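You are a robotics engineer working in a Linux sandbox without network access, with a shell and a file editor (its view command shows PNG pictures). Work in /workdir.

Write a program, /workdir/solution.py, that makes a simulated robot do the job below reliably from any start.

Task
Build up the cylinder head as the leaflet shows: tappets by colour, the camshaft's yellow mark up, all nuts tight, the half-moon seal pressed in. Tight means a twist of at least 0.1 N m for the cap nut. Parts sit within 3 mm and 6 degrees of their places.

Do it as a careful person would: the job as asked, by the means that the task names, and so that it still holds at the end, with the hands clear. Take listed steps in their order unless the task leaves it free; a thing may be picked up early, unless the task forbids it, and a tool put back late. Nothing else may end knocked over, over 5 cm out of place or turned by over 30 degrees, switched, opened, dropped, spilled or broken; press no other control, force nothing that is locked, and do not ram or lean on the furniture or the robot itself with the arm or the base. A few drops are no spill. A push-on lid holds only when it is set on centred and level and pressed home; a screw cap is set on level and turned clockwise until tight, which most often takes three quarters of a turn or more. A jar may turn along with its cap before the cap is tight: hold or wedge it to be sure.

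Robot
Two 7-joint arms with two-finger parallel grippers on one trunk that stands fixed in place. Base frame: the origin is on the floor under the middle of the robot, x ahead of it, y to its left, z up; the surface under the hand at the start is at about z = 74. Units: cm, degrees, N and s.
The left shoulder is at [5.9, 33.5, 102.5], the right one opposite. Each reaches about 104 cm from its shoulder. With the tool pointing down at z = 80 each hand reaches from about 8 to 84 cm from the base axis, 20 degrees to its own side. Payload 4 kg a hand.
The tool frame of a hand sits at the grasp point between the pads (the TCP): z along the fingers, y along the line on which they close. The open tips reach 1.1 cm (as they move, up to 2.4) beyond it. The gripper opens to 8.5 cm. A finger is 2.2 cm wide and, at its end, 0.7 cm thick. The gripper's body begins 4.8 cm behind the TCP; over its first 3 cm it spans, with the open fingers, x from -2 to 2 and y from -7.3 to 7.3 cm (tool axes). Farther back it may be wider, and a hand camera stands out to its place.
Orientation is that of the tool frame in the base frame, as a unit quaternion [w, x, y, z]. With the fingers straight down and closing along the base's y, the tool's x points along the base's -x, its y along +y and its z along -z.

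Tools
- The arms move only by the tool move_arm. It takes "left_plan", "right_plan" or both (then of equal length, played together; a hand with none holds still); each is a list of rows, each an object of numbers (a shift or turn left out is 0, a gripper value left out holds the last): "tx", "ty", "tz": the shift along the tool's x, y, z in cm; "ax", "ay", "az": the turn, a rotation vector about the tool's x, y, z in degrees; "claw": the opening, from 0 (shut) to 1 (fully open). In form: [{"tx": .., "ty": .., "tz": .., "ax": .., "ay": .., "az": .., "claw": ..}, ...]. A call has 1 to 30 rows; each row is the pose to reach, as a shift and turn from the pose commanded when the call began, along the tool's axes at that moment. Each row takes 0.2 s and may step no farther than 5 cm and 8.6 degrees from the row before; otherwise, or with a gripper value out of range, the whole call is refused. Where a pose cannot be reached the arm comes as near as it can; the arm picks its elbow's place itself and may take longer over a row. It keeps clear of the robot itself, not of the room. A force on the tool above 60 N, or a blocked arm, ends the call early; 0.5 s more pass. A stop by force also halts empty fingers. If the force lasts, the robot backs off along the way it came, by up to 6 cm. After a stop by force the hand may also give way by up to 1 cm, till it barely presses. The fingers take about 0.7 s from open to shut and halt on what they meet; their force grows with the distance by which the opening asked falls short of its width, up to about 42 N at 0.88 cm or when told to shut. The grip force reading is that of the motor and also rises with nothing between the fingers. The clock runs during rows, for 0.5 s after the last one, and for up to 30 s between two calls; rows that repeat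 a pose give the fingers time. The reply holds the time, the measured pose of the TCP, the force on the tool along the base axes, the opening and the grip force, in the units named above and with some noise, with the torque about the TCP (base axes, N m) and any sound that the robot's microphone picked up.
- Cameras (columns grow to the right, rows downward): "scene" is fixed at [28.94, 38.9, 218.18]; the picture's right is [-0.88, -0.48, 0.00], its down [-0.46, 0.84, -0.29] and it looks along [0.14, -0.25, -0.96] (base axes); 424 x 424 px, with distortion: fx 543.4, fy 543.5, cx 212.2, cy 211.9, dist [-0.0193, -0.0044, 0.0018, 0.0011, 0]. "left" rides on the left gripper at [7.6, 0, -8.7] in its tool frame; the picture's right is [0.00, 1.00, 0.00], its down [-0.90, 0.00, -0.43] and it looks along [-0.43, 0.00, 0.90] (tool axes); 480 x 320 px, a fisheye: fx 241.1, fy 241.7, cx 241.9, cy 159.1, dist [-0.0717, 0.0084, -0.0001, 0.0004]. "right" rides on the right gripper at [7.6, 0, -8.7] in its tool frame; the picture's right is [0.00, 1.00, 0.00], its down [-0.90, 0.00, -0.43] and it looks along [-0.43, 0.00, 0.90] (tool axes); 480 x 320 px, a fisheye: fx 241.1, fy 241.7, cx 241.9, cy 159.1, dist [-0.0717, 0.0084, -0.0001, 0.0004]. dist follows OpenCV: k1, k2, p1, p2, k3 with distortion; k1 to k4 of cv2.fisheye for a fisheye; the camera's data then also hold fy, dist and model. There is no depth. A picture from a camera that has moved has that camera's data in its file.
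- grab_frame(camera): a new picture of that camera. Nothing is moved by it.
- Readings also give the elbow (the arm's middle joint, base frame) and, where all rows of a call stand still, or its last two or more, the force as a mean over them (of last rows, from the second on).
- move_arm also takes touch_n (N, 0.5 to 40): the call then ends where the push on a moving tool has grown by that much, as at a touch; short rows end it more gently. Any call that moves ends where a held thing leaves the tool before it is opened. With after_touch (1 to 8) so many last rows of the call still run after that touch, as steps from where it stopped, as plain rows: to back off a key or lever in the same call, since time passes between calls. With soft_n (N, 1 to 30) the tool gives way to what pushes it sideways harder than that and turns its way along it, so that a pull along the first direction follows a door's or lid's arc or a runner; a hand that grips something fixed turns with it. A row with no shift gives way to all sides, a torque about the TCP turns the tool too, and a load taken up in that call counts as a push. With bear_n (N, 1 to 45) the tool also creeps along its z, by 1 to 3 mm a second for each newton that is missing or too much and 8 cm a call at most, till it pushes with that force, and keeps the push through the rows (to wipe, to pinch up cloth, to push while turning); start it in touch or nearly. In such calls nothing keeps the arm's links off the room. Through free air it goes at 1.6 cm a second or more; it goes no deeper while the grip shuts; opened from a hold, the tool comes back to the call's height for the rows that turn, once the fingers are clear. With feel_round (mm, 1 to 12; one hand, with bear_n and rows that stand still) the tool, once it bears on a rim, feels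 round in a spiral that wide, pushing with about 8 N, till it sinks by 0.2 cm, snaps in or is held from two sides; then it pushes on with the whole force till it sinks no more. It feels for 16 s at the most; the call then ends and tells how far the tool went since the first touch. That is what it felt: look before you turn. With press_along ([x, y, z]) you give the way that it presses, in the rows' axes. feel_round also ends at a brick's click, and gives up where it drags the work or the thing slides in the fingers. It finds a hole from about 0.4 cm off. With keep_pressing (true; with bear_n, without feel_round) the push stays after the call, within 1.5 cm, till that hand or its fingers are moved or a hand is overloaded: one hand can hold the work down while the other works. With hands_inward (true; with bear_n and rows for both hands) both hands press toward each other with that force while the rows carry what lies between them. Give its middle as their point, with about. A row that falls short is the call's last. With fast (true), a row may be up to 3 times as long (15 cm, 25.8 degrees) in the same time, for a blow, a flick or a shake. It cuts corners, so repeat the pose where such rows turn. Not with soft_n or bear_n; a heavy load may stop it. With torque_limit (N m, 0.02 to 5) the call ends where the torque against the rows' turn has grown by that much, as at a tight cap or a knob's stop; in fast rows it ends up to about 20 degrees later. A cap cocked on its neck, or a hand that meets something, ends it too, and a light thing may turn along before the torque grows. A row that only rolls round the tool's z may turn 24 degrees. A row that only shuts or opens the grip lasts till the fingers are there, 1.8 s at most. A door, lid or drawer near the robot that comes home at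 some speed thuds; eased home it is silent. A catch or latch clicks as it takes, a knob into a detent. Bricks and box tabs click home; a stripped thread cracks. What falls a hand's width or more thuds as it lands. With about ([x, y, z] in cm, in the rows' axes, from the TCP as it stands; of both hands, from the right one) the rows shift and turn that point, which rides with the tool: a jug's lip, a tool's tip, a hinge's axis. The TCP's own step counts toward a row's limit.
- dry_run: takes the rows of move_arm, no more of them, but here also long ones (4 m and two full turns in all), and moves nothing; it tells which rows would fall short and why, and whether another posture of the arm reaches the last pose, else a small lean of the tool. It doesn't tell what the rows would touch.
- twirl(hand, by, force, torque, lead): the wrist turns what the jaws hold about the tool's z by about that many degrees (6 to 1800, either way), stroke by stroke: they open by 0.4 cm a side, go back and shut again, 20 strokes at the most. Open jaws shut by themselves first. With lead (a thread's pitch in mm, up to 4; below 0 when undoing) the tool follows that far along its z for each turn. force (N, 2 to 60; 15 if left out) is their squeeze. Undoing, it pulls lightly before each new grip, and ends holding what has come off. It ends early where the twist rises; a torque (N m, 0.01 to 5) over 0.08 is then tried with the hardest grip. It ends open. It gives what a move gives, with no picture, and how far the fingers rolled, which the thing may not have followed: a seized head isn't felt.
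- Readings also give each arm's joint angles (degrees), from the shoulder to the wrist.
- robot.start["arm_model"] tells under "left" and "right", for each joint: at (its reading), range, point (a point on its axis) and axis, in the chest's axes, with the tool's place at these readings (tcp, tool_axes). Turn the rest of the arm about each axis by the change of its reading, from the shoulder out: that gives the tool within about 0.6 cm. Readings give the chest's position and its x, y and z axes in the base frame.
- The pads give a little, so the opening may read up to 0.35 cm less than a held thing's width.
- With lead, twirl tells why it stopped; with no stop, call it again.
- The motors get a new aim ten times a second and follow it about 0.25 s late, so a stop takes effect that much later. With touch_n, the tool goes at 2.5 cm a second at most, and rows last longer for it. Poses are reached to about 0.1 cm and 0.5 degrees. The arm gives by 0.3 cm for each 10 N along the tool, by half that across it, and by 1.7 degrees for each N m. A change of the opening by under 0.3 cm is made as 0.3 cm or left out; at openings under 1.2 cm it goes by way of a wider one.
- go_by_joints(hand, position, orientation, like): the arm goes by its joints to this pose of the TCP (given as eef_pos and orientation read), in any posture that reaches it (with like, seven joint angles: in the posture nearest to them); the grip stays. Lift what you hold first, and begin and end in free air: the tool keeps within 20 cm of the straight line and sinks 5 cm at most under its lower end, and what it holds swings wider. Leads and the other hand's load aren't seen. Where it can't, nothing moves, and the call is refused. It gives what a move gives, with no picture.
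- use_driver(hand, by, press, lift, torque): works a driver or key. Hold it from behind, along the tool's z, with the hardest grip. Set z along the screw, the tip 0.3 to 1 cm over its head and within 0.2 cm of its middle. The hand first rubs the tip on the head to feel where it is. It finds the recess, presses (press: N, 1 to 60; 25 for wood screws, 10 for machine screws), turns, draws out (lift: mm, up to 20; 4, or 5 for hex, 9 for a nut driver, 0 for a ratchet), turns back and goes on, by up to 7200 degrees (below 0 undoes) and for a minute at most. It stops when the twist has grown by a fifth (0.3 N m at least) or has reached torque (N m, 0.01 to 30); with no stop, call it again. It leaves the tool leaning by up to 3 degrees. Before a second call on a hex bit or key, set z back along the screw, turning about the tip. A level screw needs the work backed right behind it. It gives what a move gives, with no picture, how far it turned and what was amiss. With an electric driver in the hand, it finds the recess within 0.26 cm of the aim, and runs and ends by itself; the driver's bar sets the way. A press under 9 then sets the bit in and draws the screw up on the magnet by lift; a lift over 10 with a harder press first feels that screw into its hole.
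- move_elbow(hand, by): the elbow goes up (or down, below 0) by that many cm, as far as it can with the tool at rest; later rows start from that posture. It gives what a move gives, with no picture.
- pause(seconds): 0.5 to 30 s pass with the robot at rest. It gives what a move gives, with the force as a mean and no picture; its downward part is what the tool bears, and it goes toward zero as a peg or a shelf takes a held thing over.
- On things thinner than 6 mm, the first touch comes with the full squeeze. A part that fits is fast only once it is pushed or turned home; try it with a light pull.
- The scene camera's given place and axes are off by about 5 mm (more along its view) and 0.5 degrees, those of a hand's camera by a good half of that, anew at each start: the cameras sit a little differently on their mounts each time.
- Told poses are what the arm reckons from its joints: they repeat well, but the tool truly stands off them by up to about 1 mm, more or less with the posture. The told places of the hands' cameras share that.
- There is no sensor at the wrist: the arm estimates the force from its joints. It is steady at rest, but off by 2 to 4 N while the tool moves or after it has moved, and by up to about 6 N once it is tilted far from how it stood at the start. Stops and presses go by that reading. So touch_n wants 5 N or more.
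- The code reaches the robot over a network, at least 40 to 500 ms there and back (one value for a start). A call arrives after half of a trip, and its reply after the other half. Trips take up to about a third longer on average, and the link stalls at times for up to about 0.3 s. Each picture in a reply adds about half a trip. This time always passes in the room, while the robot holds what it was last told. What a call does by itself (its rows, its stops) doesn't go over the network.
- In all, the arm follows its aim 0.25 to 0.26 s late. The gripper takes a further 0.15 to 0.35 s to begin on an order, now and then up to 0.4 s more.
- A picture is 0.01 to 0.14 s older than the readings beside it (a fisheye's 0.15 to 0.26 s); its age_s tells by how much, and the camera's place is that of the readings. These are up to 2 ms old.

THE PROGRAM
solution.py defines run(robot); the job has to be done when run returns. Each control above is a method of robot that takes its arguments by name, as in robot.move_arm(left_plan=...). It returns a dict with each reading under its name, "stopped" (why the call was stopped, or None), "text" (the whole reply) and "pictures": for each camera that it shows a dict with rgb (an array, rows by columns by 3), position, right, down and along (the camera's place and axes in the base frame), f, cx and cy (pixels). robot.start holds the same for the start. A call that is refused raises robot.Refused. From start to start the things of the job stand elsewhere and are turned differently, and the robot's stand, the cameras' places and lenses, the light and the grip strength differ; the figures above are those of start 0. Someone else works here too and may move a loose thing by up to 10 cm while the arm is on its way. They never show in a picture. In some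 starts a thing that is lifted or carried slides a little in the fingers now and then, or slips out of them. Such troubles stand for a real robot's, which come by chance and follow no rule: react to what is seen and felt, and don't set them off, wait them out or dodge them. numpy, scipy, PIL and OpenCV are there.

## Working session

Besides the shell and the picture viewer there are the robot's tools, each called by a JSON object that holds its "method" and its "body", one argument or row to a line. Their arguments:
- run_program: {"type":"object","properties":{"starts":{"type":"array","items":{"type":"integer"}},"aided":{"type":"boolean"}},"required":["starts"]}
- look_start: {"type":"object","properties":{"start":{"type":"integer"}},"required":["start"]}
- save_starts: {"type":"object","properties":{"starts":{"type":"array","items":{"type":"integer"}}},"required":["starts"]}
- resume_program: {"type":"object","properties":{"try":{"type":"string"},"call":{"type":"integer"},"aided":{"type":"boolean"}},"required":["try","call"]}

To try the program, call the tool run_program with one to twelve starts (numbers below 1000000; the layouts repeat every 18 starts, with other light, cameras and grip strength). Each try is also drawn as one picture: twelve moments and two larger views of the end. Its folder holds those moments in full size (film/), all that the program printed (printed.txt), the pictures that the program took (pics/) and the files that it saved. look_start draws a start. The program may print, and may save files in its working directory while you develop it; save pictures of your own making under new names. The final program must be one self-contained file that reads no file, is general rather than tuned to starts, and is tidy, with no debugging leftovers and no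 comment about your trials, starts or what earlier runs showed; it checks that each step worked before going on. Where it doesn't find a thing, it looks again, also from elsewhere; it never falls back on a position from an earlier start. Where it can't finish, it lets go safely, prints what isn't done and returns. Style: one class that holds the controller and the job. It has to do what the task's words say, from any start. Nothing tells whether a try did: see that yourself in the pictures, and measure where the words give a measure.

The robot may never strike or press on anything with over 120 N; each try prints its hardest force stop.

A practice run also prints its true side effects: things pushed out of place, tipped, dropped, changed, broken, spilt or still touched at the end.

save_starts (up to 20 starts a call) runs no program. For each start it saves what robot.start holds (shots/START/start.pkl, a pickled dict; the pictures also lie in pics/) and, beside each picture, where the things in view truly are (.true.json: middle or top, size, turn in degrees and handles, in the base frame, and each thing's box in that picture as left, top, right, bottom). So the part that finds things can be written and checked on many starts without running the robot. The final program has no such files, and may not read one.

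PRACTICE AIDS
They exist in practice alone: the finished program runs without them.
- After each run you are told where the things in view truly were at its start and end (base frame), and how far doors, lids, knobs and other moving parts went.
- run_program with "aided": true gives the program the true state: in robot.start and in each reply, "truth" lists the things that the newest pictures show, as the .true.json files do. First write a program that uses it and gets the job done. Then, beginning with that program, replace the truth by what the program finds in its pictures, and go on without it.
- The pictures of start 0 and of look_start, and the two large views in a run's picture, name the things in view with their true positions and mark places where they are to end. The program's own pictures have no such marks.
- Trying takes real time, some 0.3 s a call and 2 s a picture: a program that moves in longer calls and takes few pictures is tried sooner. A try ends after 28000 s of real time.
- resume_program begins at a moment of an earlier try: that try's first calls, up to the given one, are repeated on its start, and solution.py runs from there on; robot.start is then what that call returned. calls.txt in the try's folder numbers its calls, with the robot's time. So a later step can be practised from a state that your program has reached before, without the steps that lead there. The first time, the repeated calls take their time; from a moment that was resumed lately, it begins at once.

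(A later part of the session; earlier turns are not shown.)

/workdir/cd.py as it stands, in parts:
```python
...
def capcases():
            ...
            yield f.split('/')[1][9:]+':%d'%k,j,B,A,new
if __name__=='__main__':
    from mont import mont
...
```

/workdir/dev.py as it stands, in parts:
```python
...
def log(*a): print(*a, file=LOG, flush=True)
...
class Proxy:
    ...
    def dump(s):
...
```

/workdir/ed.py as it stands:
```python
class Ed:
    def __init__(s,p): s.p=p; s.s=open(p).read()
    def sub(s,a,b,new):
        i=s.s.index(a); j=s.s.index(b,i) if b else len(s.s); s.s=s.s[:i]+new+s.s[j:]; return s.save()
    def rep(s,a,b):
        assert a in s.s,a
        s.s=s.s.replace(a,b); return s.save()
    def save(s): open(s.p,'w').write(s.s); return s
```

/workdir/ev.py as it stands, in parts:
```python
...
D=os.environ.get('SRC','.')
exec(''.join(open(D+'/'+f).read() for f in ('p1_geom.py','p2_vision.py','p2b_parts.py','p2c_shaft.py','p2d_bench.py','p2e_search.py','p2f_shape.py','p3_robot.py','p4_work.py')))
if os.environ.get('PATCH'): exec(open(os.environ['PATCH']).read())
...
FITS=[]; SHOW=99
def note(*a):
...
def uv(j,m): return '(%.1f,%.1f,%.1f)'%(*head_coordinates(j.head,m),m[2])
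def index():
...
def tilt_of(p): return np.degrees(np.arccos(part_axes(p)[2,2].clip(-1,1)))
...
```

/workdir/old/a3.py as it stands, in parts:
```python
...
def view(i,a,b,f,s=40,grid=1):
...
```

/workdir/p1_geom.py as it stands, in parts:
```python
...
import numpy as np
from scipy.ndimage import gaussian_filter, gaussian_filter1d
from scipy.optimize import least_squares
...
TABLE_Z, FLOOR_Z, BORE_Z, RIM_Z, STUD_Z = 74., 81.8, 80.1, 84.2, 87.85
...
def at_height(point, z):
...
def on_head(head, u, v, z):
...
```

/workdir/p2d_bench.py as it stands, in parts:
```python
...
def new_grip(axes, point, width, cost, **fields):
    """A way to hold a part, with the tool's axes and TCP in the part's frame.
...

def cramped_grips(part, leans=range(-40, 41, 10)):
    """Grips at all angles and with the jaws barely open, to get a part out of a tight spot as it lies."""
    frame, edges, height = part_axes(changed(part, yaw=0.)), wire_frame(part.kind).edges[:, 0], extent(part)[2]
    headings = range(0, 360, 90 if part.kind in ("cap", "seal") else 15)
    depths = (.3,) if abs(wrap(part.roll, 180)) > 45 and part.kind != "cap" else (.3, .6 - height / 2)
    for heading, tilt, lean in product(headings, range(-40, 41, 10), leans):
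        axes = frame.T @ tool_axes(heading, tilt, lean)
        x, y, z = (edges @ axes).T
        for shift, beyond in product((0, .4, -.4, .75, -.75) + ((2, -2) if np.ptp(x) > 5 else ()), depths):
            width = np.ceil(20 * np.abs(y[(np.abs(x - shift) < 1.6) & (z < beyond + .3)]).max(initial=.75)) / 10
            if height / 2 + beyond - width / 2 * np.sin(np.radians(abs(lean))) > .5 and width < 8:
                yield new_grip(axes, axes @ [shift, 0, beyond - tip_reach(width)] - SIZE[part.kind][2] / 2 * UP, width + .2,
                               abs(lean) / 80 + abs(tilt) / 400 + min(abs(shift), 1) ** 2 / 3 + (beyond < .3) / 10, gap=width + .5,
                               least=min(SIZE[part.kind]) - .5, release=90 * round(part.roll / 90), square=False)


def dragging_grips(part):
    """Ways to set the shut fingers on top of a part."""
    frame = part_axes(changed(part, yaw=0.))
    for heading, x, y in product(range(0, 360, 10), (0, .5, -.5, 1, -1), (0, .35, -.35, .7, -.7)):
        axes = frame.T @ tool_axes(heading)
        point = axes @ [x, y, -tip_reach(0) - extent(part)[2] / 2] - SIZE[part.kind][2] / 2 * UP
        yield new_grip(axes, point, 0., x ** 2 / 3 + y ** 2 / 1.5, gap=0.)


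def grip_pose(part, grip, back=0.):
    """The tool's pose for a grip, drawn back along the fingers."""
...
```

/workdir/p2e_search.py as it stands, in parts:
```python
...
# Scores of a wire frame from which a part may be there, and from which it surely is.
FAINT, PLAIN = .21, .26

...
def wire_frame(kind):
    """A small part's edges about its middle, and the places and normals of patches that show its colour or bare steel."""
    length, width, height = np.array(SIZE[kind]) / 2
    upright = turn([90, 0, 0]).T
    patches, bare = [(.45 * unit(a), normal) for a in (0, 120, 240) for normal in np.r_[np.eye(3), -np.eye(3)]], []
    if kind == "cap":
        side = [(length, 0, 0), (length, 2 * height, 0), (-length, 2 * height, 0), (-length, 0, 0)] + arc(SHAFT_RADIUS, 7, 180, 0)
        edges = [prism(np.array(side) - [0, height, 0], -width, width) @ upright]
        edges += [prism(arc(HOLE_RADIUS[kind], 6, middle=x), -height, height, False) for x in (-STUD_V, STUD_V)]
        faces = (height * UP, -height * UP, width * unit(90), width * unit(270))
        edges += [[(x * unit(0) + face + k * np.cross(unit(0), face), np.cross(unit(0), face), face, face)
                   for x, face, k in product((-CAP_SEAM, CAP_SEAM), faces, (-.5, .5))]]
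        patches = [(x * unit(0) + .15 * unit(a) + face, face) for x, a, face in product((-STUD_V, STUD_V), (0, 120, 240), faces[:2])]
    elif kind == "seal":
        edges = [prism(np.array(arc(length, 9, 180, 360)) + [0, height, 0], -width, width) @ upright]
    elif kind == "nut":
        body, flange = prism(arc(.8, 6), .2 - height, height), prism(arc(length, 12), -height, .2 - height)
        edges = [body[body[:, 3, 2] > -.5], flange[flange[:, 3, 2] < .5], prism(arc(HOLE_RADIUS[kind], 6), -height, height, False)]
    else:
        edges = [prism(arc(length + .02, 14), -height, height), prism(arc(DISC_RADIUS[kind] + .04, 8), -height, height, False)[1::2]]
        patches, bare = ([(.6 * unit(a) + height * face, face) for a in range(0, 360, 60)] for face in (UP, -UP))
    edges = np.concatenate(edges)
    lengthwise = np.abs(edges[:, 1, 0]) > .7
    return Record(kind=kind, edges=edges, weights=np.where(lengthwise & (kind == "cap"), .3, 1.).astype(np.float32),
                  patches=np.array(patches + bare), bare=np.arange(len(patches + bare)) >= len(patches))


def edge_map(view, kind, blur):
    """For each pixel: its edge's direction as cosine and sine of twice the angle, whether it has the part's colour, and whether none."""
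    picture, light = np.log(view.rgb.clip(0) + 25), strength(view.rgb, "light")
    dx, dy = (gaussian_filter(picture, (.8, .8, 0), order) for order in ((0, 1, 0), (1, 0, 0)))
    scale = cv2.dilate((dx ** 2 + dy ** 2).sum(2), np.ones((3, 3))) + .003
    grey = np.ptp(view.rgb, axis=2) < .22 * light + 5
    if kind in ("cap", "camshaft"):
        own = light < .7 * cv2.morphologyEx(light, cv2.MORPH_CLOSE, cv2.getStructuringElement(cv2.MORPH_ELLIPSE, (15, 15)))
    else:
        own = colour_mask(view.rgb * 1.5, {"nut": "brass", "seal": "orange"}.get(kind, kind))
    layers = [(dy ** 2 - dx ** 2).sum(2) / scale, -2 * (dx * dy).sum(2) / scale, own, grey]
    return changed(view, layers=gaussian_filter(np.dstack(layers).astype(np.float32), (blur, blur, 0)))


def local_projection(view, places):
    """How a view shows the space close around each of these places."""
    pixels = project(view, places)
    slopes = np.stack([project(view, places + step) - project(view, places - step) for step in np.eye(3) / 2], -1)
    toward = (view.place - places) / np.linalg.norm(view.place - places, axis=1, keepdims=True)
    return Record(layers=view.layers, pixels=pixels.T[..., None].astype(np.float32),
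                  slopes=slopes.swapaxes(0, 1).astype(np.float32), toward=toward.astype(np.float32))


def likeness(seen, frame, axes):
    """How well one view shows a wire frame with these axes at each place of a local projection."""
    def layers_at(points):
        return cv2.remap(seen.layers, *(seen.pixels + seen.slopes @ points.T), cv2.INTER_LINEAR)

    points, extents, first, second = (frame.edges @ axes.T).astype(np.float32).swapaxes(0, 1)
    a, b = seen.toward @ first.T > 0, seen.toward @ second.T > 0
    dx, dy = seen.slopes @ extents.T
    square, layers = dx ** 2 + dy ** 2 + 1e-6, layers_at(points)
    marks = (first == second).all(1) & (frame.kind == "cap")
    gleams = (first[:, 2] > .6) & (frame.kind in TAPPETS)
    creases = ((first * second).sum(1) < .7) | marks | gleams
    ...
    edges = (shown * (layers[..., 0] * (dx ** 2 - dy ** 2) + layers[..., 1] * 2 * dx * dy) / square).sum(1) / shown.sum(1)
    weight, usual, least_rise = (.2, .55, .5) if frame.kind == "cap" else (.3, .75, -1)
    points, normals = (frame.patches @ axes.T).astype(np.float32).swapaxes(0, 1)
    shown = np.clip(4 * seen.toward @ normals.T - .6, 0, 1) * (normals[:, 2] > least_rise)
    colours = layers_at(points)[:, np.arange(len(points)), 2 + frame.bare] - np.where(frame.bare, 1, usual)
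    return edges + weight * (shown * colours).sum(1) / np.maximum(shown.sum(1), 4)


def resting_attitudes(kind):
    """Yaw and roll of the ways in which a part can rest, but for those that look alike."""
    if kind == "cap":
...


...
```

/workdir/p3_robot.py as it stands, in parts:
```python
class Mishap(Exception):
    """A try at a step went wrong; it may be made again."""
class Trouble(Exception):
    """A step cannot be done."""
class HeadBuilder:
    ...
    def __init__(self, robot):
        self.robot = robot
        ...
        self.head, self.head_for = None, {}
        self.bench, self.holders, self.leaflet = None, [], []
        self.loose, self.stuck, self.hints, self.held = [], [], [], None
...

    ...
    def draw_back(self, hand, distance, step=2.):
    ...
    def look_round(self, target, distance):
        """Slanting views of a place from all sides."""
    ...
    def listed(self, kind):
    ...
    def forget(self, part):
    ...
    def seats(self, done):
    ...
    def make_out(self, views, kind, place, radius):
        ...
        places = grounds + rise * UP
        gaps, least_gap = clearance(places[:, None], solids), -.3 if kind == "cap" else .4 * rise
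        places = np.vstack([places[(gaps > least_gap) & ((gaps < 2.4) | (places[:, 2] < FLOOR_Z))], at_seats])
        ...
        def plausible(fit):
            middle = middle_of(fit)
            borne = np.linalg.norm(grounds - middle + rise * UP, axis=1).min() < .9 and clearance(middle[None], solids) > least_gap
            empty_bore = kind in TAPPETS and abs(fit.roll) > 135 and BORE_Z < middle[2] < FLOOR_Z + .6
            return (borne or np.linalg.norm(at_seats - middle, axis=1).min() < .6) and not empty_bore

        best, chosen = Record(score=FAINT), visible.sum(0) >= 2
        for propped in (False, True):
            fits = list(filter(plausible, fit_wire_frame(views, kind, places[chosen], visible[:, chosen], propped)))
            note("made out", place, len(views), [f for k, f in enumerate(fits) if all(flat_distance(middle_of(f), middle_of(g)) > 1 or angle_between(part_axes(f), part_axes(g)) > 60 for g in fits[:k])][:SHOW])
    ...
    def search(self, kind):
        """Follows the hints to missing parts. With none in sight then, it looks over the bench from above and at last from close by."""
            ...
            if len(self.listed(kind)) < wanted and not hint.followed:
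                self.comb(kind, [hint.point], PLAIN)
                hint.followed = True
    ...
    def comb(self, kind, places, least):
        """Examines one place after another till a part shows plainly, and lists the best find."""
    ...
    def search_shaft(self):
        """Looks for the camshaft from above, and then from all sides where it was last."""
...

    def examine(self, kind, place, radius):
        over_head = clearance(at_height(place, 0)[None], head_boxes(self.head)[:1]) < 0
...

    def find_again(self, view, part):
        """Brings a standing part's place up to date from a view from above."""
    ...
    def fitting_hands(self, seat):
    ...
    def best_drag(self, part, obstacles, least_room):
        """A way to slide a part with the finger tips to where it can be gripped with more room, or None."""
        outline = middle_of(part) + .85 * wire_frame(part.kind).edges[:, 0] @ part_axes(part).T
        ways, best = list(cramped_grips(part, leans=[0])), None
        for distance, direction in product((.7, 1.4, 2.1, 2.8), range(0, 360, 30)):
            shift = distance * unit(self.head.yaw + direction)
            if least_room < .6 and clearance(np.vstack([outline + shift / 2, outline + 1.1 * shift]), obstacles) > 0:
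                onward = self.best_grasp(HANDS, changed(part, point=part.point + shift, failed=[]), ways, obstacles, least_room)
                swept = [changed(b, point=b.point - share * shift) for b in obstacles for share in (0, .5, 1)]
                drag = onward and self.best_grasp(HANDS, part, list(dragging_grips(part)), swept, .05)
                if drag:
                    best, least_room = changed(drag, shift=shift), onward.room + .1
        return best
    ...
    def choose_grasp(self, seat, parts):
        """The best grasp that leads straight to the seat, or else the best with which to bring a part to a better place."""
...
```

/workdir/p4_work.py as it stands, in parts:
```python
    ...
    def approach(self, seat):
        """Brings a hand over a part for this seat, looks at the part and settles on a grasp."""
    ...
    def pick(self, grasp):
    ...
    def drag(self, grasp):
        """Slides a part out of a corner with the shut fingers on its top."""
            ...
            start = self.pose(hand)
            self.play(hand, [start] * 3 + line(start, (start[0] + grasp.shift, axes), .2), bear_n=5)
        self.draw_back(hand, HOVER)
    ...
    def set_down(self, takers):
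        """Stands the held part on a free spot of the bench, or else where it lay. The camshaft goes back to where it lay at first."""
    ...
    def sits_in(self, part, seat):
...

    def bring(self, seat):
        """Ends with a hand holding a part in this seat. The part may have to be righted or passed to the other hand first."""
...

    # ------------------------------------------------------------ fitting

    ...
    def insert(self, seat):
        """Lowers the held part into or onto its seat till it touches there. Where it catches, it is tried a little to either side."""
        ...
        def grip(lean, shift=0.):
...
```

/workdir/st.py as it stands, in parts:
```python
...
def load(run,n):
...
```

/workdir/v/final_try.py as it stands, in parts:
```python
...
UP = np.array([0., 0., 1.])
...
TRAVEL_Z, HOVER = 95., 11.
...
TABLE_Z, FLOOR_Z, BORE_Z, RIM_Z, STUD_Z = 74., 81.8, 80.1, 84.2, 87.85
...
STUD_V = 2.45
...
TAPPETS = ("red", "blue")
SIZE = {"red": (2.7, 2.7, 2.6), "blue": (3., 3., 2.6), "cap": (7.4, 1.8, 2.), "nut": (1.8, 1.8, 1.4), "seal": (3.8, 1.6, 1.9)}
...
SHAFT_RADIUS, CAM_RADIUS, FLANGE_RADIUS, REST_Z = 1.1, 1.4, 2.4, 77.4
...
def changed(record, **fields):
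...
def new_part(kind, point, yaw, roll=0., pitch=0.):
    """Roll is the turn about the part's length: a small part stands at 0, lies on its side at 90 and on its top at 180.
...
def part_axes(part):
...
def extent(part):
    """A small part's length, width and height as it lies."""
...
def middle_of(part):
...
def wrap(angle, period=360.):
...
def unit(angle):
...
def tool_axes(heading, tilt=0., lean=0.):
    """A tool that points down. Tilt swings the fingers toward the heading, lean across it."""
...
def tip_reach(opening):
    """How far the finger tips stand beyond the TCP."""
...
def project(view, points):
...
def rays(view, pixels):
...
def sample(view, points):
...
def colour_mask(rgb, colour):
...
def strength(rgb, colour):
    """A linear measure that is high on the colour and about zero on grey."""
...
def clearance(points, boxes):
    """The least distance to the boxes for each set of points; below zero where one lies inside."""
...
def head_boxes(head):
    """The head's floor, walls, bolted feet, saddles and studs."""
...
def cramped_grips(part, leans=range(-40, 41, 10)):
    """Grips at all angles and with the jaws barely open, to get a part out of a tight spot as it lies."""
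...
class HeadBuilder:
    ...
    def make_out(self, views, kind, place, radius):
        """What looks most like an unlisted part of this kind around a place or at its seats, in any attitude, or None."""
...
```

View /workdir/v/m.png

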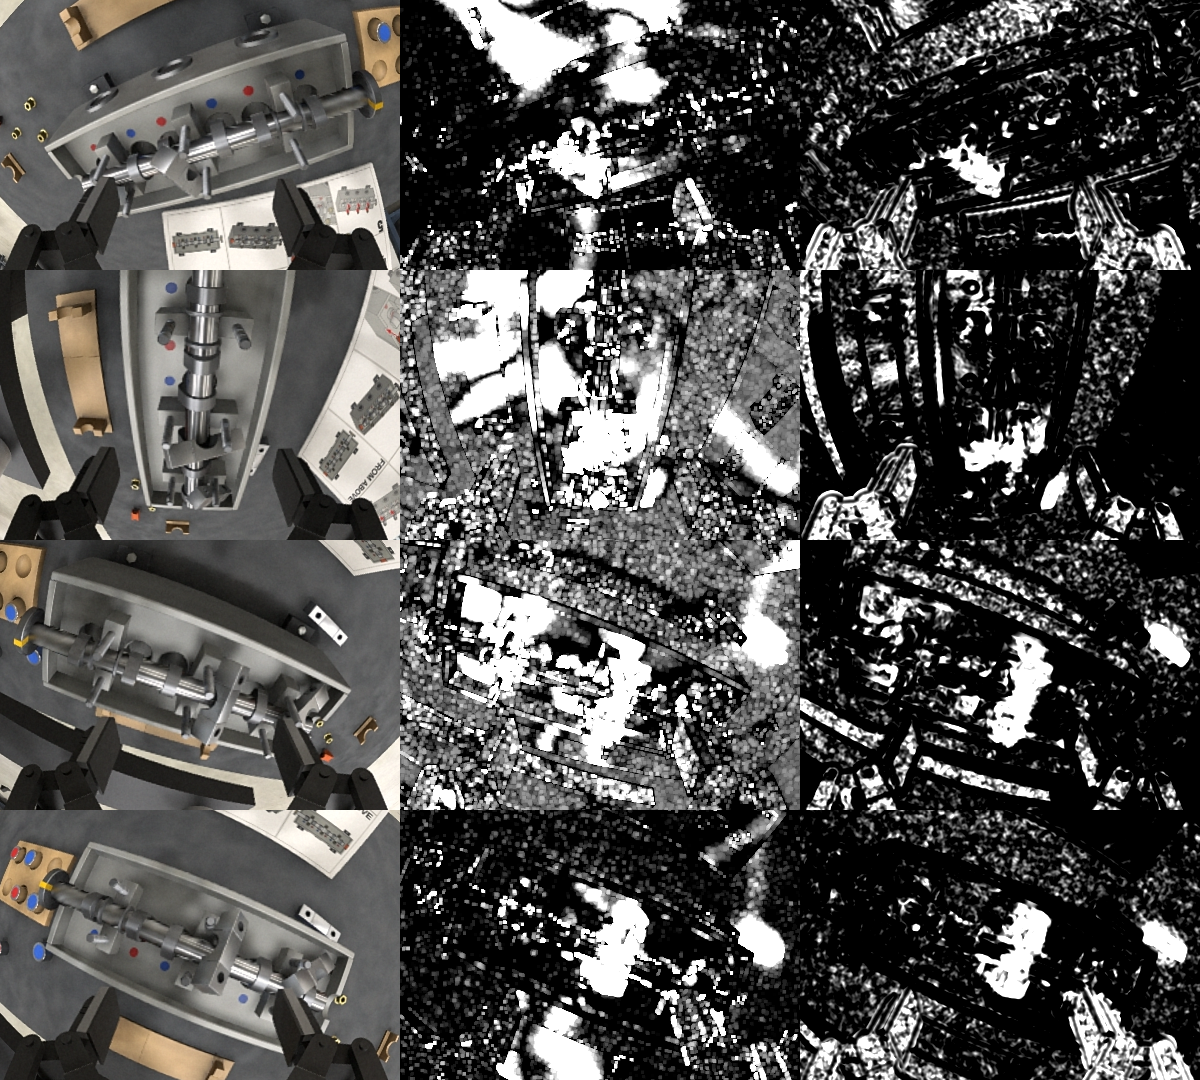

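```bash
cd /workdir && python3 - <<'E'
from ed import Ed
e=Ed('p2e_search.py')
e.sub('def edge_map(view, kind, blur):','def local_projection','''def novelty(view, earlier):
    """For each pixel from 0 to 1: how far its surroundings differ from those in an earlier view from nearly the same place."""
    ways = rays(view, np.dstack(np.indices(view.rgb.shape[:2])[::-1]))
    before = sample(earlier, view.place + ways * (view.place[2] - RIM_Z) / np.maximum(-ways[..., 2:], .2))
    now, then = (np.array(np.gradient(gaussian_filter(np.log(strength(rgb, "light").clip(0) + 25), .7))) for rgb in (view.rgb, before))
    change, total = (gaussian_filter(squares.sum(0), 1.) for squares in ((now - then) ** 2, now ** 2 + then ** 2))
    return np.clip(2.5 * change / (total + .0004) - .35, 0, 1)


def edge_map(view, kind, blur):
    """For each pixel: its edge's direction as cosine and sine of twice the angle, whether it has the part's colour, and whether none.

    For a cap the colours are those of its holes and of its body. Where the view's novelty is known, only what is new counts.
    """
    picture, light = np.log(view.rgb.clip(0) + 25), strength(view.rgb, "light")
    dx, dy = (gaussian_filter(picture, (.8, .8, 0), order) for order in ((0, 1, 0), (1, 0, 0)))
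    scale = cv2.dilate((dx ** 2 + dy ** 2).sum(2), np.ones((3, 3))) + .003
    grey = np.ptp(view.rgb, axis=2) < .22 * light + 5
    if kind in ("cap", "camshaft"):
        own = light < .7 * cv2.morphologyEx(light, cv2.MORPH_CLOSE, cv2.getStructuringElement(cv2.MORPH_ELLIPSE, (15, 15)))
    else:
        own = colour_mask(view.rgb * 1.5, {"nut": "brass", "seal": "orange"}.get(kind, kind))
    layers = np.array([(dy ** 2 - dx ** 2).sum(2) / scale, -2 * (dx * dy).sum(2) / scale, own, grey]) * getattr(view, "novelty", 1)
    return changed(view, layers=gaussian_filter(np.dstack(layers).astype(np.float32), (blur, blur, 0)))


''')
E
cat > cd3.py <<'E'
from cd import *
import ev
V=os.environ.get('VAR','1')
src=open('p2e_search.py').read()
HW,HU,BW=eval(os.environ.get('W','.2,.55,0'))
src=src.replace('''product((-STUD_V, STUD_V), (0, 120, 240), faces[:2])]
''','''product((-STUD_V, STUD_V), (0, 120, 240), faces[:2])]
        bare = [(np.array([x, y, z]), UP) for x, y, z in product((-3.3,-2.4,-1.5,1.5,2.4,3.3), (-.6,.6), (-.7,.7))]+[(np.array([x, y, .7]), UP) for x, y in product((-.5,.5), (-.6,.6))]
''')
src=src.replace('''    return edges + weight *''','''    if frame.kind == "cap":
        shown = shown * ~frame.bare
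        return edges + HW * (shown * (colours + .55 - HU)).sum(1) / np.maximum(shown.sum(1), 4) + BW * (colours[:, frame.bare].mean(1) + .15)
    return edges + weight *''')
vars(ev).update(HW=HW,HU=HU,BW=BW); exec(src,vars(ev))
old=ev.fit_wire_frame
def fw(views,kind,places,visible,propped):
    nov=np.array([cv2.remap(gaussian_filter(v.novelty,3.).astype(np.float32),*project(v,places).T[:,None].astype(np.float32),cv2.INTER_LINEAR)[0] for v in views]) if len(places) else visible
    keep=(nov*visible).sum(0)>.5*visible.sum(0)
    return old(views,kind,places[keep],visible[:,keep],propped)
ev.fit_wire_frame=fw
C=[c for c in capcases()]
def one(k):
    name,j,B,A,new=C[k]; new=[t for t in new if t['centre'][2]<90][-1:]
    A=[changed(a,novelty=novelty(a,b)) for a,b in zip(A,B)]; FITS.clear(); t=time.time()
    j.make_out(A,'cap',j.head.origin,17); true=false=0; fp=''
    for p in FITS:
        m=middle_of(p); good=[x for x in new if np.linalg.norm(m-x['centre'])<.5]
        if good and not true: true=p.score; tt='t%d'%tilt_of(p)
        if not good and p.score>false: false=p.score; fp=uv(j,m)
    return '%s %s T%.2f%s F%.2f%s'%(name,''.join(uv(j,x['centre'])+'t%d'%x['tilt'] for x in new),true,tt if true else '',false,fp if false>true else ''),time.time()-t
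import multiprocessing as mp
cv2.setNumThreads(1)
with mp.Pool(2) as P: R=P.map(one,range(len(C)),1)
print(' | '.join(r[0] for r in R),'t%.0f'%np.mean([r[1] for r in R]))
E
export OMP_NUM_THREADS=1; W=0,0,0 timeout 280 python3 cd3.py;  W=0,0,.3 timeout 280 python3 cd3.py
```

```text
19:1 (-13.3,-2.6,84.3)t152 T0.15t171 F0.15 | 19:2 (0.7,-0.1,85.7)t2 T0.21t0 F0.14 | 19:3 (-28.5,3.8,75.0)t0 T0.00 F0.00 | 20:1 (-14.1,-3.1,85.2)t24 T0.23t26 F0.14 | 20:2 (-6.3,-4.4,85.6)t88 T0.25t89 F0.20 | 20:3 (19.3,-14.3,75.0)t0 T0.00 F0.12(-4.6,-1.2,83.0) | 22:1 (-26.3,4.7,74.9)t90 T0.00 F0.12(-4.4,1.7,82.7) | 22:2 (-0.0,0.1,85.2)t0 T0.17t0 F0.28(-1.2,1.3,83.3) | 22:3 (8.7,0.1,85.2)t0 T0.17t0 F0.12 | 24:1 (-11.0,2.2,84.9)t107 T0.00 F0.15(-9.6,-0.1,85.3) | 24:2 (-1.8,0.8,86.0)t47 T0.21t45 F0.26(-1.3,2.2,82.9) | 24:3 (6.5,-0.0,86.1)t2 T0.23t0 F0.13 | 27:1 (-11.1,-2.6,84.8)t36 T0.00 F0.17(-9.7,-1.6,86.2) | 27:2 (0.0,0.0,85.2)t0 T0.17t0 F0.14 | 27:3 (21.3,7.5,74.9)t90 T0.00 F0.07(2.6,-1.2,82.4) | 31:1 (-7.7,2.2,85.8)t78 T0.24t89 F0.21 | 31:2 (-0.1,-0.0,85.2)t0 T0.17t0 F0.11 | 31:3  T0.00 F0.13(4.7,1.7,83.3) | 34:1 (-9.9,2.3,85.8)t92 T0.23t89 F0.18 | 34:2 (0.7,-0.1,85.7)t4 T0.20t0 F0.14 | 34:3 (11.0,1.3,87.1)t5 T0.21t0 F0.14 | 47:1 (-8.8,0.1,85.2)t0 T0.18t0 F0.20(-10.1,-2.9,83.5) | 47:2 (-0.0,0.0,85.2)t0 T0.17t0 F0.16 | 47:3  T0.00 F0.00 t15
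19:1 (-13.3,-2.6,84.3)t152 T0.26t149 F0.16 | 19:2 (0.7,-0.1,85.7)t2 T0.22t0 F0.16 | 19:3 (-28.5,3.8,75.0)t0 T0.00 F0.00 | 20:1 (-14.1,-3.1,85.2)t24 T0.25t26 F0.22 | 20:2 (-6.3,-4.4,85.6)t88 T0.27t89 F0.23 | 20:3 (19.3,-14.3,75.0)t0 T0.00 F0.00 | 22:1 (-26.3,4.7,74.9)t90 T0.00 F0.04(-9.2,15.0,74.9) | 22:2 (-0.0,0.1,85.2)t0 T0.17t0 F0.26(-1.2,1.3,83.3) | 22:3 (8.7,0.1,85.2)t0 T0.19t0 F0.08 | 24:1 (-11.0,2.2,84.9)t107 T0.20t105 F0.16 | 24:2 (-1.8,0.8,86.0)t47 T0.24t49 F0.27(-1.3,2.3,83.0) | 24:3 (6.5,-0.0,86.1)t2 T0.26t0 F0.13 | 27:1 (-11.1,-2.6,84.8)t36 T0.21t141 F0.17 | 27:2 (0.0,0.0,85.2)t0 T0.18t0 F0.07 | 27:3 (21.3,7.5,74.9)t90 T0.00 F0.06(-3.7,-4.3,82.2) | 31:1 (-7.7,2.2,85.8)t78 T0.25t89 F0.23 | 31:2 (-0.1,-0.0,85.2)t0 T0.17t0 F0.16 | 31:3  T0.00 F0.06(-4.8,-4.6,81.9) | 34:1 (-9.9,2.3,85.8)t92 T0.24t89 F0.18 | 34:2 (0.7,-0.1,85.7)t4 T0.21t0 F0.20 | 34:3 (11.0,1.3,87.1)t5 T0.24t5 F0.16 | 47:1 (-8.8,0.1,85.2)t0 T0.20t0 F0.11 | 47:2 (-0.0,0.0,85.2)t0 T0.17t0 F0.27(-0.9,1.3,83.7) | 47:3  T0.00 F0.00 t15
```

```bash
cd /workdir && python3 - <<'E'
from ed import Ed
e=Ed('p2e_search.py')
e.rep('''    """A small part's edges about its middle, and the places and normals of patches that show its colour or bare steel."""''','''    """A small part's edges about its middle, and patches that show its colour or bare steel: the place of each, and its normal if any."""''')
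e.rep('''    patches, bare = [(.45 * unit(a), normal) for a in (0, 120, 240) for normal in np.r_[np.eye(3), -np.eye(3)]], []
''','''    patches, bare = [(.45 * unit(a), np.zeros(3)) for a in range(0, 360, 90)], []
''')
e.sub('        patches = [(x * unit(0) + .15','    elif kind == "seal"','''        body = product((-3.3, -2.4, -1.5, -.5, .5, 1.5, 2.4, 3.3), (-.6, .6), (-.7, .7))
        patches, bare = [], [((x, y, z), np.zeros(3)) for x, y, z in body if abs(x) > SHAFT_RADIUS or z > 0]
''')
e.sub('def novelty(','def local_projection','''def outline(part):
    """Points just inside a small part's edges."""
    return middle_of(part) + .85 * wire_frame(part.kind).edges[:, 0] @ part_axes(part).T


def novelty(view, earlier):
    """A weight for each pixel: high where its surroundings differ from an earlier view from nearly the same place, else zero."""
    ways = rays(view, np.dstack(np.indices(view.rgb.shape[:2])[::-1]))
    before = sample(earlier, view.place + ways * (view.place[2] - RIM_Z) / np.maximum(-ways[..., 2:], .2))
    now, then = (np.array(np.gradient(gaussian_filter(np.log(strength(rgb, "light").clip(0) + 25), .7))) for rgb in (view.rgb, before))
    change, total = (gaussian_filter(squares.sum(0), 1.) for squares in ((now - then) ** 2, now ** 2 + then ** 2))
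    return 1.3 * np.clip(2.5 * change / (total + .0004) - .35, 0, 1)


def edge_map(view, kind, blur):
    """For each pixel: its edge's direction as cosine and sine of twice the angle, whether it has the part's colour, and whether none."""
    picture = np.log(view.rgb.clip(0) + 25)
    dx, dy = (gaussian_filter(picture, (.8, .8, 0), order) for order in ((0, 1, 0), (1, 0, 0)))
    scale = cv2.dilate((dx ** 2 + dy ** 2).sum(2), np.ones((3, 3))) + .003
    grey = np.ptp(view.rgb, axis=2) < .22 * strength(view.rgb, "light") + 5
    own = grey if kind in ("cap", "camshaft") else colour_mask(view.rgb * 1.5, {"nut": "brass", "seal": "orange"}.get(kind, kind))
    layers = np.array([(dy ** 2 - dx ** 2).sum(2) / scale, -2 * (dx * dy).sum(2) / scale, own, grey]) * getattr(view, "weights", 1)
    return changed(view, layers=gaussian_filter(np.dstack(layers).astype(np.float32), (blur, blur, 0)))


''')
e.sub('    weight, usual, least_rise','def resting_attitudes','''    points, normals = (frame.patches @ axes.T).astype(np.float32).swapaxes(0, 1)
    shown = np.clip(4 * seen.toward @ normals.T - .6, 0, 1) + ~normals.any(1)
    colours = layers_at(points)[:, np.arange(len(points)), 2 + frame.bare] - np.where(frame.bare, 1, .75)
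    return edges + .3 * (shown * colours).sum(1) / np.maximum(shown.sum(1), 4)


''')
e=Ed('p3_robot.py')
e.rep('''        outline = middle_of(part) + .85 * wire_frame(part.kind).edges[:, 0] @ part_axes(part).T
        ways, best = list(cramped_grips(part, leans=[0])), None
''','''        ways, rim, best = list(cramped_grips(part, leans=[0])), outline(part), None
''').rep('np.vstack([outline + shift / 2, outline + 1.1 * shift])','np.vstack([rim + shift / 2, rim + 1.1 * shift])')
e.rep('''            borne = np.linalg.norm(grounds - middle + rise * UP, axis=1).min() < .9 and clearance(middle[None], solids) > least_gap
''','''            free = clearance(outline(fit) if kind == "cap" else middle[None], solids) > least_gap
            borne = np.linalg.norm(grounds - middle + rise * UP, axis=1).min() < .9
''').rep('return (borne or np','return (free and borne or np').rep('-.3 if kind == "cap" else .4 * rise','-.5 if kind == "cap" else .4 * rise')
s=open('cd3.py').read()
i=s.index("V=os.environ"); k=s.index("old=ev.fit_wire")
s=s[:i]+s[k:]
s=s.replace('v.novelty','v.weights').replace('novelty=novelty','weights=novelty').replace('ev.fit_wire_frame=fw',"if os.environ.get('PRE'): ev.fit_wire_frame=fw").replace('>.5*visible','>.65*visible')
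open('cd3.py','w').write(s)
E
export OMP_NUM_THREADS=1; PRE=1 timeout 280 python3 cd3.py;  timeout 290 python3 ev.py out,far cap
```

```text
19:1 (-13.3,-2.6,84.3)t152 T0.37t149 F0.24 | 19:2 (0.7,-0.1,85.7)t2 T0.31t0 F0.09 | 19:3 (-28.5,3.8,75.0)t0 T0.00 F0.00 | 20:1 (-14.1,-3.1,85.2)t24 T0.35t26 F0.31 | 20:2 (-6.3,-4.4,85.6)t88 T0.38t89 F0.27 | 20:3 (19.3,-14.3,75.0)t0 T0.00 F0.00 | 22:1 (-26.3,4.7,74.9)t90 T0.00 F0.09(-9.2,15.0,74.9) | 22:2 (-0.0,0.1,85.2)t0 T0.25t0 F0.00 | 22:3 (8.7,0.1,85.2)t0 T0.27t0 F0.12 | 24:1 (-11.0,2.2,84.9)t107 T0.28t105 F0.24 | 24:2 (-1.8,0.8,86.0)t47 T0.35t49 F0.15 | 24:3 (6.5,-0.0,86.1)t2 T0.37t0 F0.19 | 27:1 (-11.1,-2.6,84.8)t36 T0.30t143 F0.22 | 27:2 (0.0,0.0,85.2)t0 T0.26t0 F0.00 | 27:3 (21.3,7.5,74.9)t90 T0.00 F0.09(-7.3,14.2,74.9) | 31:1 (-7.7,2.2,85.8)t78 T0.36t89 F0.22 | 31:2 (-0.1,-0.0,85.2)t0 T0.25t0 F0.09 | 31:3  T0.00 F0.00 | 34:1 (-9.9,2.3,85.8)t92 T0.34t89 F0.18 | 34:2 (0.7,-0.1,85.7)t4 T0.30t0 F0.14 | 34:3 (11.0,1.3,87.1)t5 T0.34t5 F0.19 | 47:1 (-8.8,0.1,85.2)t0 T0.29t0 F0.08 | 47:2 (-0.0,0.0,85.2)t0 T0.25t0 F0.10 | 47:3  T0.00 F0.00 t15
ok 37 of 37 t12 24 25 26 27 28 28 28 28 28 28 28 29 29 30 30 30 30 30 30 30 31 31 31 32 32 32 32 32 33 33 35 36 | false 23 21 20 19 19 19 18 18 16 16 | margin 2 2 3 3 3 4 4 4 4 4
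```

```bash
cd /workdir && python3 - <<'E'
from ed import Ed
e=Ed('p2e_search.py')
e.rep('FAINT, PLAIN = .21, .26','FAINT, PLAIN = .2, .235')
e.rep('getattr(view, "weights", 1)','getattr(view, "novelty", 1)')
e.rep('''    """Points just inside a small part's edges."""
    return middle_of(part) + .85 * wire_frame(part.kind).edges[:, 0] @ part_axes(part).T
''','''    """A small part's middle and points just inside its edges."""
    return middle_of(part) + np.vstack([np.zeros(3), .85 * wire_frame(part.kind).edges[:, 0]]) @ part_axes(part).T
''')
e.rep('''def edge_map(view''','''def novelty_at(view, places):
    if not hasattr(view, "novelty"):
        return np.zeros(len(places))
    return map_coordinates(gaussian_filter(view.novelty, 3.), project(view, places).T[::-1], order=0)


def edge_map(view''')
Ed('p1_geom.py').rep('gaussian_filter, gaussian_filter1d','gaussian_filter, gaussian_filter1d, map_coordinates')
e=Ed('p3_robot.py')
e.rep('''        for propped in (False, True):
            fits''','''        if kind == "cap":
            chosen &= (places[:, 2] < FLOOR_Z) | (sum(shown * (novelty_at(view, places) - .65) for view, shown in zip(views, visible)) > 0)
        for propped in (False, True):
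            fits''')
e.rep('''self.comb(kind, [hint.point], PLAIN)''','''self.comb(kind, [hint.point] + [self.head.origin] * (kind == "cap"), PLAIN)''')
e.sub('    def examine(self, kind','    def find_again','''    def look_round_head(self):
        return self.look_round(on_head(self.head, 0, 0, FLOOR_Z + 1), 23)

    def examine(self, kind, place, radius):
        """Looks for a part around a place. A cap is as grey as the head, so there it is told by what has changed since earlier views."""
        over_head = clearance(at_height(place, 0)[None], head_boxes(self.head)[:1]) < 0
        if kind == "cap" and over_head:
            views = [changed(view, novelty=novelty(view, earlier)) for view, earlier in product(self.look_round_head(), self.bare_head)
                     if np.linalg.norm(view.place - earlier.place) < 1.5]
        else:
            views = self.look_round(at_height(place, (FLOOR_Z if over_head else TABLE_Z) + 1), 22)
        return self.make_out(views, kind, place, radius)

''')
e.rep('self.bench, self.holders, self.leaflet = None, [], []','self.bench, self.holders, self.leaflet, self.bare_head = None, [], [], []')
s=open('cd3.py').read()
i=s.index("old=ev.fit_wire"); k=s.index("C=[c for")
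s=s[:i]+s[k:]
s=s.replace('weights=novelty','novelty=novelty').replace('''C=[c for c in capcases()]''','''C=[c for c in capcases()]
D={c[0]:c for c in C}
for name,done in (('22:3',[1]),('47:2',[0]),('47:3',[0,1]),('22:2',[1]),('47:1',[0])):
    import copy
    n,j,B,A,new=D[name]; j=copy.deepcopy(j)
    for k in done: j.steps[2][k].done=True
    C.append((name+'f',j,D[name[:3]+'1'][2],A,new))
C=C[-5:]''')
open('cd3.py','w').write(s)
E
export OMP_NUM_THREADS=1; timeout 280 python3 cd3.py;  timeout 290 python3 ev.py in,out,none,far nut seal; python3 - <<'E'
import pickle,glob
for d in sorted(glob.glob('/workdir/runs/02[34]_start*')):
    T=[x for f in sorted(glob.glob(d+'/tape*.pkl'))[-2:] for x in pickle.load(open(f,'rb'))]
    t=[t['tilt'] for e in T[1:] for t in e[2].get('truth',[]) if t['name']=='camshaft' and abs(t['centre'][2]-84.2)<.1]
    print(d[-11:],[a for a,b in zip(t,[None]+t) if a!=b],end=' ')
E
```

```text
22:3f (8.7,0.1,85.2)t0 T0.25t0 F0.09 | 47:2f (-0.0,0.0,85.2)t0 T0.25t0 F0.00 | 47:3f  T0.00 F0.00 | 22:2f (-0.0,0.1,85.2)t0 T0.00 F0.09(-9.3,14.9,75.4) | 47:1f (-8.8,0.1,85.2)t0 T0.00 F0.09(-8.9,1.2,86.9) t18
BAD 016s10_01661_seal  T0.00 e0.0 F0.58(-21.7,-0.8,74.8)t89 2s
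BAD 021s2_01499_nut  T0.00 e0.0 F0.40(74.0,34.6,74.9)t89 1s
BAD 021s7_02409_seal  T0.00 e0.0 F0.45(-15.9,-0.2,87.0)t61 13s
ok 54 of 57 t4 32 33 34 34 35 36 36 36 37 37 37 37 38 38 38 38 38 39 39 39 40 40 40 41 41 41 41 41 41 41 42 42 42 42 43 43 43 44 44 44 44 44 44 44 45 46 46 46 46 | false 58 44 39 15 13 9 9 8 8 7 | margin 0 2 2 2 3 3 4 4 4 4
/023_start0 [0] 023_start10 [0] 023_start11 [0] 023_start12 [0] 023_start15 [0] /023_start3 [0] /023_start5 [0] /023_start7 [0] 024_start19 [4, 3, 1, 0] 024_start20 [4, 2, 0] 024_start22 [0] 024_start24 [0, 1, 0] 024_start27 [6, 5, 6, 2, 0] 024_start31 [2, 3, 0] 024_start34 [2, 1, 0] 024_start47 [1, 0] 
```

```bash
cd /workdir && python3 - <<'E'
from ed import Ed
e=Ed('p2d_bench.py')
e.sub('def cramped_grips(','def dragging_grips','''def skew(kind, closing):
    """The angle by which the jaws' line, given in a part's frame, misses a pair of parallel faces."""
    along = np.abs(closing) if kind in ("cap", "seal") else (np.hypot(closing[0], closing[1]), abs(closing[2]))
    return np.degrees(np.arccos(min(max(along), 1)))


def cramped_grips(part, leans=range(-40, 41, 10)):
    """Grips at all angles and with the jaws barely open, to get a part out of a tight spot as it lies."""
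    frame, edges, height = part_axes(changed(part, yaw=0.)), wire_frame(part.kind).edges[:, 0], extent(part)[2]
    depths = (.3,) if abs(wrap(part.roll, 180)) > 60 and part.kind != "cap" else (.3, -.15, .6 - height / 2)
    for heading, tilt, lean in product(range(0, 360, 15), range(-40, 41, 10), leans):
        axes = frame.T @ tool_axes(heading, tilt, lean)
        (x, y, z), angle = (edges @ axes).T, skew(part.kind, axes[:, 1])
        for shift, beyond in product((0, .4, -.4, .75, -.75) + ((2, -2) if np.ptp(x) > 5 else ()), depths) if angle < 32 else ():
            width = np.ceil(20 * np.abs(y[(np.abs(x - shift) < 1.6) & (z < beyond + .3)]).max(initial=.75)) / 10
            cost = angle / 20 + max(np.ptp(y) - width, 0) + abs(lean) / 80 + abs(tilt) / 400 + min(abs(shift), 1) ** 2 / 3
            if height / 2 + beyond - width / 2 * np.sin(np.radians(abs(lean))) > .5 and width < 8:
                yield new_grip(axes, axes @ [shift, 0, beyond - tip_reach(width)] - SIZE[part.kind][2] / 2 * UP, width + .2,
                               cost + (beyond < .3) / 10, gap=width + .5, least=min(SIZE[part.kind]) - .5,
                               release=90 * round(part.roll / 90), square=False)


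def finger_stroke(part, shift):
    """How far fingers on top of a part must go to shift it: twice as far where it rolls."""
    rolls = part.kind in TAPPETS and abs(wrap(part.roll, 180)) > 45
    return shift + rolls * (shift @ unit(part.yaw)) * unit(part.yaw)


''')
e=Ed('p3_robot.py')
e.rep('''                swept = [changed(b, point=b.point - share * shift) for b in obstacles for share in (0, .5, 1)]
''','''                stroke = finger_stroke(part, shift)
                swept = [changed(b, point=b.point - share * stroke) for b in obstacles for share in (0, .5, 1)]
''').rep('changed(drag, shift=shift)','changed(drag, stroke=stroke)')
e=Ed('p4_work.py')
e.rep('start[0] + grasp.shift','start[0] + grasp.stroke')
e.sub('    def bring(self, seat):','    # ------------------------------------------------------------ fitting','''    def accept_fallen_in(self):
        """Counts a tappet or cap as fitted where it has been seen to have dropped right into a seat for it."""
        for part, seat in product(self.loose, self.seats(done=False)):
            if part.kind == seat.kind in TAPPETS + ("cap",) and self.sits_in(part, seat):
                note("NOTE fell in", seat)
                self.forget(part)
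                seat.done = True

    def bring(self, seat):
        """Ends with a part in this seat, held unless it fell in. It may have to be righted or passed to the other hand first."""
        for _ in range(7):
            if seat.kind == "camshaft":
                self.search_shaft()
            else:
                self.search(seat.kind)
            self.accept_fallen_in()
            if seat.done:
                return
            if not self.listed(seat.kind):
                raise Trouble("the part was not found")
            grasp = self.approach(seat)
            if grasp.manner == "drag":
                self.drag(grasp)
                continue
            self.pick(grasp)
            if grasp.manner == "direct" and seat.kind != "camshaft" and self.sits_in(grasp.part, seat):
                return
            self.draw_back(grasp.hand, HOVER, 1.5)
            if grasp.manner == "direct":
                return self.insert(seat)
            self.set_down(self.fitting_hands(seat))
        raise Mishap(f"the {seat.name} could not be brought")

''')
E
cat > t17.py <<'E'
from ev import *
from cd import capcases
name,j,B,A,new=next(capcases()); j.stuck=[]
def P(kind,u,v,z,yaw,roll,pitch=0):
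    p=new_part(kind,np.zeros(3),yaw+j.head.yaw,roll,pitch); p.point=on_head(j.head,u,v,z)-middle_of(p); p.examined=True; return p
def show(p,seat):
    j.loose=[p]; j.stuck=[]; t=time.time()
    try:
        g=j.choose_grasp(seat,[p]); pt,ax=grip_pose(p,g.grip)
        print(p.kind,uv(j,middle_of(p)),round(p.roll),round(p.pitch),g.manner,'w%.1f skew%d slant%d tipz%.1f room%.2f cost%.2f %.0fs'%(g.grip.width,skew(p.kind,g.grip.axes[:,1]),np.degrees(np.arccos(-ax[2,2])),(pt+ax[:,2]*tip_reach(g.grip.width))[2],g.room,g.cost,time.time()-t))
    except Trouble as e: print(p.kind,uv(j,middle_of(p)),e,'%.0fs'%(time.time()-t))
if __name__=='__main__':
    j.steps[1][0].done=False
    for a in (('blue',-6.3,.3,82.5,74,25),('red',-11.4,-.3,82.5,-98,34),('blue',2.8,.3,82.5,-64,143),('red',-11.5,-.2,82.5,-52,29),('red',-11.5,-.2,82.5,0,39),('red',-2.5,.4,82.5,94,45),('red',-12.4,-3.3,83.1,171,90),('red',-6.2,0,81.4,171,0)): show(P(*a),j.steps[0][0])
    for name,j,B,A,new in capcases():
        if new and new[-1]['centre'][2]>80 and name not in('22:2','22:3','27:2','31:2','47:1','47:2'):
            f='/tmp/cap'+name
            if not os.path.exists(f): pickle.dump(j.make_out([changed(a,novelty=novelty(a,b)) for a,b in zip(A,B)],'cap',np.array(new[-1]['centre']),3),open(f,'wb'))
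            show(pickle.load(open(f,'rb')),j.steps[2][0])
E
OMP_NUM_THREADS=1 timeout 560 python3 t17.py
```

```text
blue (-6.3,0.3,82.5) 25 0 cramped w3.7 skew14 slant9 tipz82.7 room0.44 cost1.00 3s
red (-11.4,-0.3,82.5) 34 0 cramped w3.6 skew20 slant14 tipz82.6 room0.19 cost1.33 3s
blue (2.8,0.3,82.5) 143 0 cramped w3.8 skew15 slant14 tipz82.6 room0.17 cost1.16 3s
red (-11.5,-0.2,82.5) 29 0 cramped w2.9 skew0 slant40 tipz83.7 room0.21 cost0.26 3s
red (-11.5,-0.2,82.5) 39 0 indirect w2.7 skew0 slant9 tipz82.8 room0.89 cost0.33 0s
red (-2.5,0.4,82.5) 45 0 cramped w3.1 skew29 slant29 tipz83.8 room0.19 cost2.40 3s
red (-12.4,-3.3,83.1) 90 0 drag w0.0 skew9 slant0 tipz84.5 room1.13 cost-0.08 3s
red (-6.2,-0.0,81.4) 0 0 cramped w2.9 skew0 slant0 tipz82.1 room0.32 cost0.18 3s
cap (-13.4,-2.6,84.5) -157 -24 cramped w4.0 skew21 slant10 tipz86.5 room1.02 cost1.26 3s/workdir/t17.py:10: RuntimeWarning: invalid value encountered in arccos
  print(p.kind,uv(j,middle_of(p)),round(p.roll),round(p.pitch),g.manner,'w%.1f skew%d slant%d tipz%.1f room%.2f cost%.2f %.0fs'%(g.grip.width,skew(p.kind,g.grip.axes[:,1]),np.degrees(np.arccos(-ax[2,2])),(pt+ax[:,2]*tip_reach(g.grip.width))[2],g.room,g.cost,time.time()-t))
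Traceback (most recent call last):
  File "/workdir/t17.py", line 19, in <module>
    show(pickle.load(open(f,'rb')),j.steps[2][0])
    ~~~~^^^^^^^^^^^^^^^^^^^^^^^^^^^^^^^^^^^^^^^^^
  File "/workdir/t17.py", line 10, in show
    print(p.kind,uv(j,middle_of(p)),round(p.roll),round(p.pitch),g.manner,'w%.1f skew%d slant%d tipz%.1f room%.2f cost%.2f %.0fs'%(g.grip.width,skew(p.kind,g.grip.axes[:,1]),np.degrees(np.arccos(-ax[2,2])),(pt+ax[:,2]*tip_reach(g.grip.width))[2],g.room,g.cost,time.time()-t))
                                                                          ~~~~~~~~~~~~~~~~~~~~~~~~~~~~~~~~~~~~~~~~~~~~~~~~~~~~~~~^~~~~~~~~~~~~~~~~~~~~~~~~~~~~~~~~~~~~~~~~~~~~~~~~~~~~~~~~~~~~~~~~~~~~~~~~~~~~~~~~~~~~~~~~~~~~~~~~~~~~~~~~~~~~~~~~~~~~~~~~~~~~~~~~~~~~~~~~~~~~~~~~
ValueError: cannot convert float NaN to integer
```

```bash
cd /workdir && python3 - <<'E'
from ed import Ed
e=Ed('p2d_bench.py')
e.sub('def cramped_grips(','def finger_stroke','''def cramped_grips(part, leans=range(-40, 41, 10)):
    """Grips at all angles and with the jaws barely open, to get a part out of a tight spot as it lies.

    The pads have to reach nearly to where the part is widest, or they would slide off it.
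    """
    frame, edges, height = part_axes(changed(part, yaw=0.)), wire_frame(part.kind).edges[:, 0], extent(part)[2]
    for heading, tilt, lean in product(range(0, 360, 15), range(-40, 41, 10), leans):
        axes = frame.T @ tool_axes(heading, tilt, lean)
        x, y, z = (edges @ axes).T
        slant = skew(part.kind, axes[:, 1]) / 50 + abs(lean) / 80 + abs(tilt) / 400
        for shift, beyond in product((0, .4, -.4, .75, -.75) + ((2, -2) if np.ptp(x) > 5 else ()), (.4, -.1, .6 - height / 2)):
            near, gripped = np.abs(x - shift) < 1.7, y[(np.abs(x - shift) < 1.1) & (z < beyond - .1)]
            missed = np.ptp(y[near]) - np.ptp(gripped) if len(gripped) else np.inf
            width = np.ceil(20 * np.abs(y[near & (z < beyond + .3)]).max(initial=.75)) / 10
            if missed < .6 and width < 8:
                yield new_grip(axes, axes @ [shift, 0, beyond - tip_reach(width)] - SIZE[part.kind][2] / 2 * UP, width + .2,
                               slant + 3 * missed + min(abs(shift), 1) ** 2 / 3 - beyond / 10, gap=width + .5,
                               least=min(SIZE[part.kind]) - .5, release=90 * round(part.roll / 90), square=False)


''')
E
sed -i 's/np.arccos(-ax\[2,2\])/np.arccos(min(1,-ax[2,2]))/' t17.py; OMP_NUM_THREADS=1 timeout 560 python3 t17.py
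```

```text
blue (-6.3,0.3,82.5) 25 0 cramped w4.0 skew24 slant0 tipz82.1 room0.37 cost0.89 4s
red (-11.4,-0.3,82.5) 34 0 cramped w3.9 skew32 slant9 tipz82.1 room0.18 cost0.82 3s
blue (2.8,0.3,82.5) 143 0 cramped w4.1 skew31 slant0 tipz82.1 room0.37 cost0.76 3s
red (-11.5,-0.2,82.5) 29 0 cramped w2.9 skew0 slant27 tipz83.6 room0.59 cost0.55 4s
red (-11.5,-0.2,82.5) 39 0 indirect w2.7 skew0 slant9 tipz82.8 room0.89 cost0.33 0s
red (-2.5,0.4,82.5) 45 0 cramped w4.0 skew45 slant0 tipz82.1 room0.37 cost0.93 3s
red (-12.4,-3.3,83.1) 90 0 cramped w2.9 skew0 slant20 tipz83.8 room0.39 cost0.08 4s
red (-6.2,-0.0,81.4) 0 0 cramped w2.9 skew0 slant0 tipz82.1 room0.32 cost0.15 4s
cap (-13.4,-2.6,84.5) -157 -24 cramped w3.0 skew42 slant27 tipz85.6 room1.02 cost1.74 2s
cap (0.7,0.0,85.7) 0 0 direct w7.4 skew0 slant0 tipz85.2 room1.20 cost-0.00 0s
cap (-14.1,-2.9,85.6) 149 39 cramped w8.0 skew19 slant22 tipz85.4 room1.13 cost0.60 2s
cap (-6.3,-4.4,85.5) 90 -9 indirect w7.6 skew0 slant40 tipz85.5 room0.48 cost0.37 0s
cap (-10.9,2.2,85.0) 109 37 cramped w7.3 skew40 slant22 tipz85.8 room0.55 cost1.24 3s
cap (-1.8,0.8,86.0) -46 24 cramped w7.7 skew27 slant20 tipz85.7 room1.20 cost0.60 3s
cap (6.5,-0.0,86.0) 0 0 direct w7.4 skew0 slant0 tipz85.5 room1.20 cost0.00 0s
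cap (-10.7,-2.5,84.9) -180 40 cramped w2.0 skew0 slant0 tipz84.6 room0.37 cost0.24 2s
cap (-7.7,2.1,85.8) -90 -17 cramped w2.2 skew0 slant9 tipz86.8 room0.85 cost0.42 3s
cap (-10.0,2.2,85.7) 90 -21 cramped w2.3 skew0 slant0 tipz87.3 room0.93 cost0.42 3s
cap (0.6,-0.1,85.7) 0 0 direct w7.4 skew0 slant0 tipz85.2 room1.20 cost0.02 0s
cap (10.9,1.3,87.1) 0 0 direct w7.4 skew0 slant0 tipz86.6 room1.20 cost-0.01 0s
```

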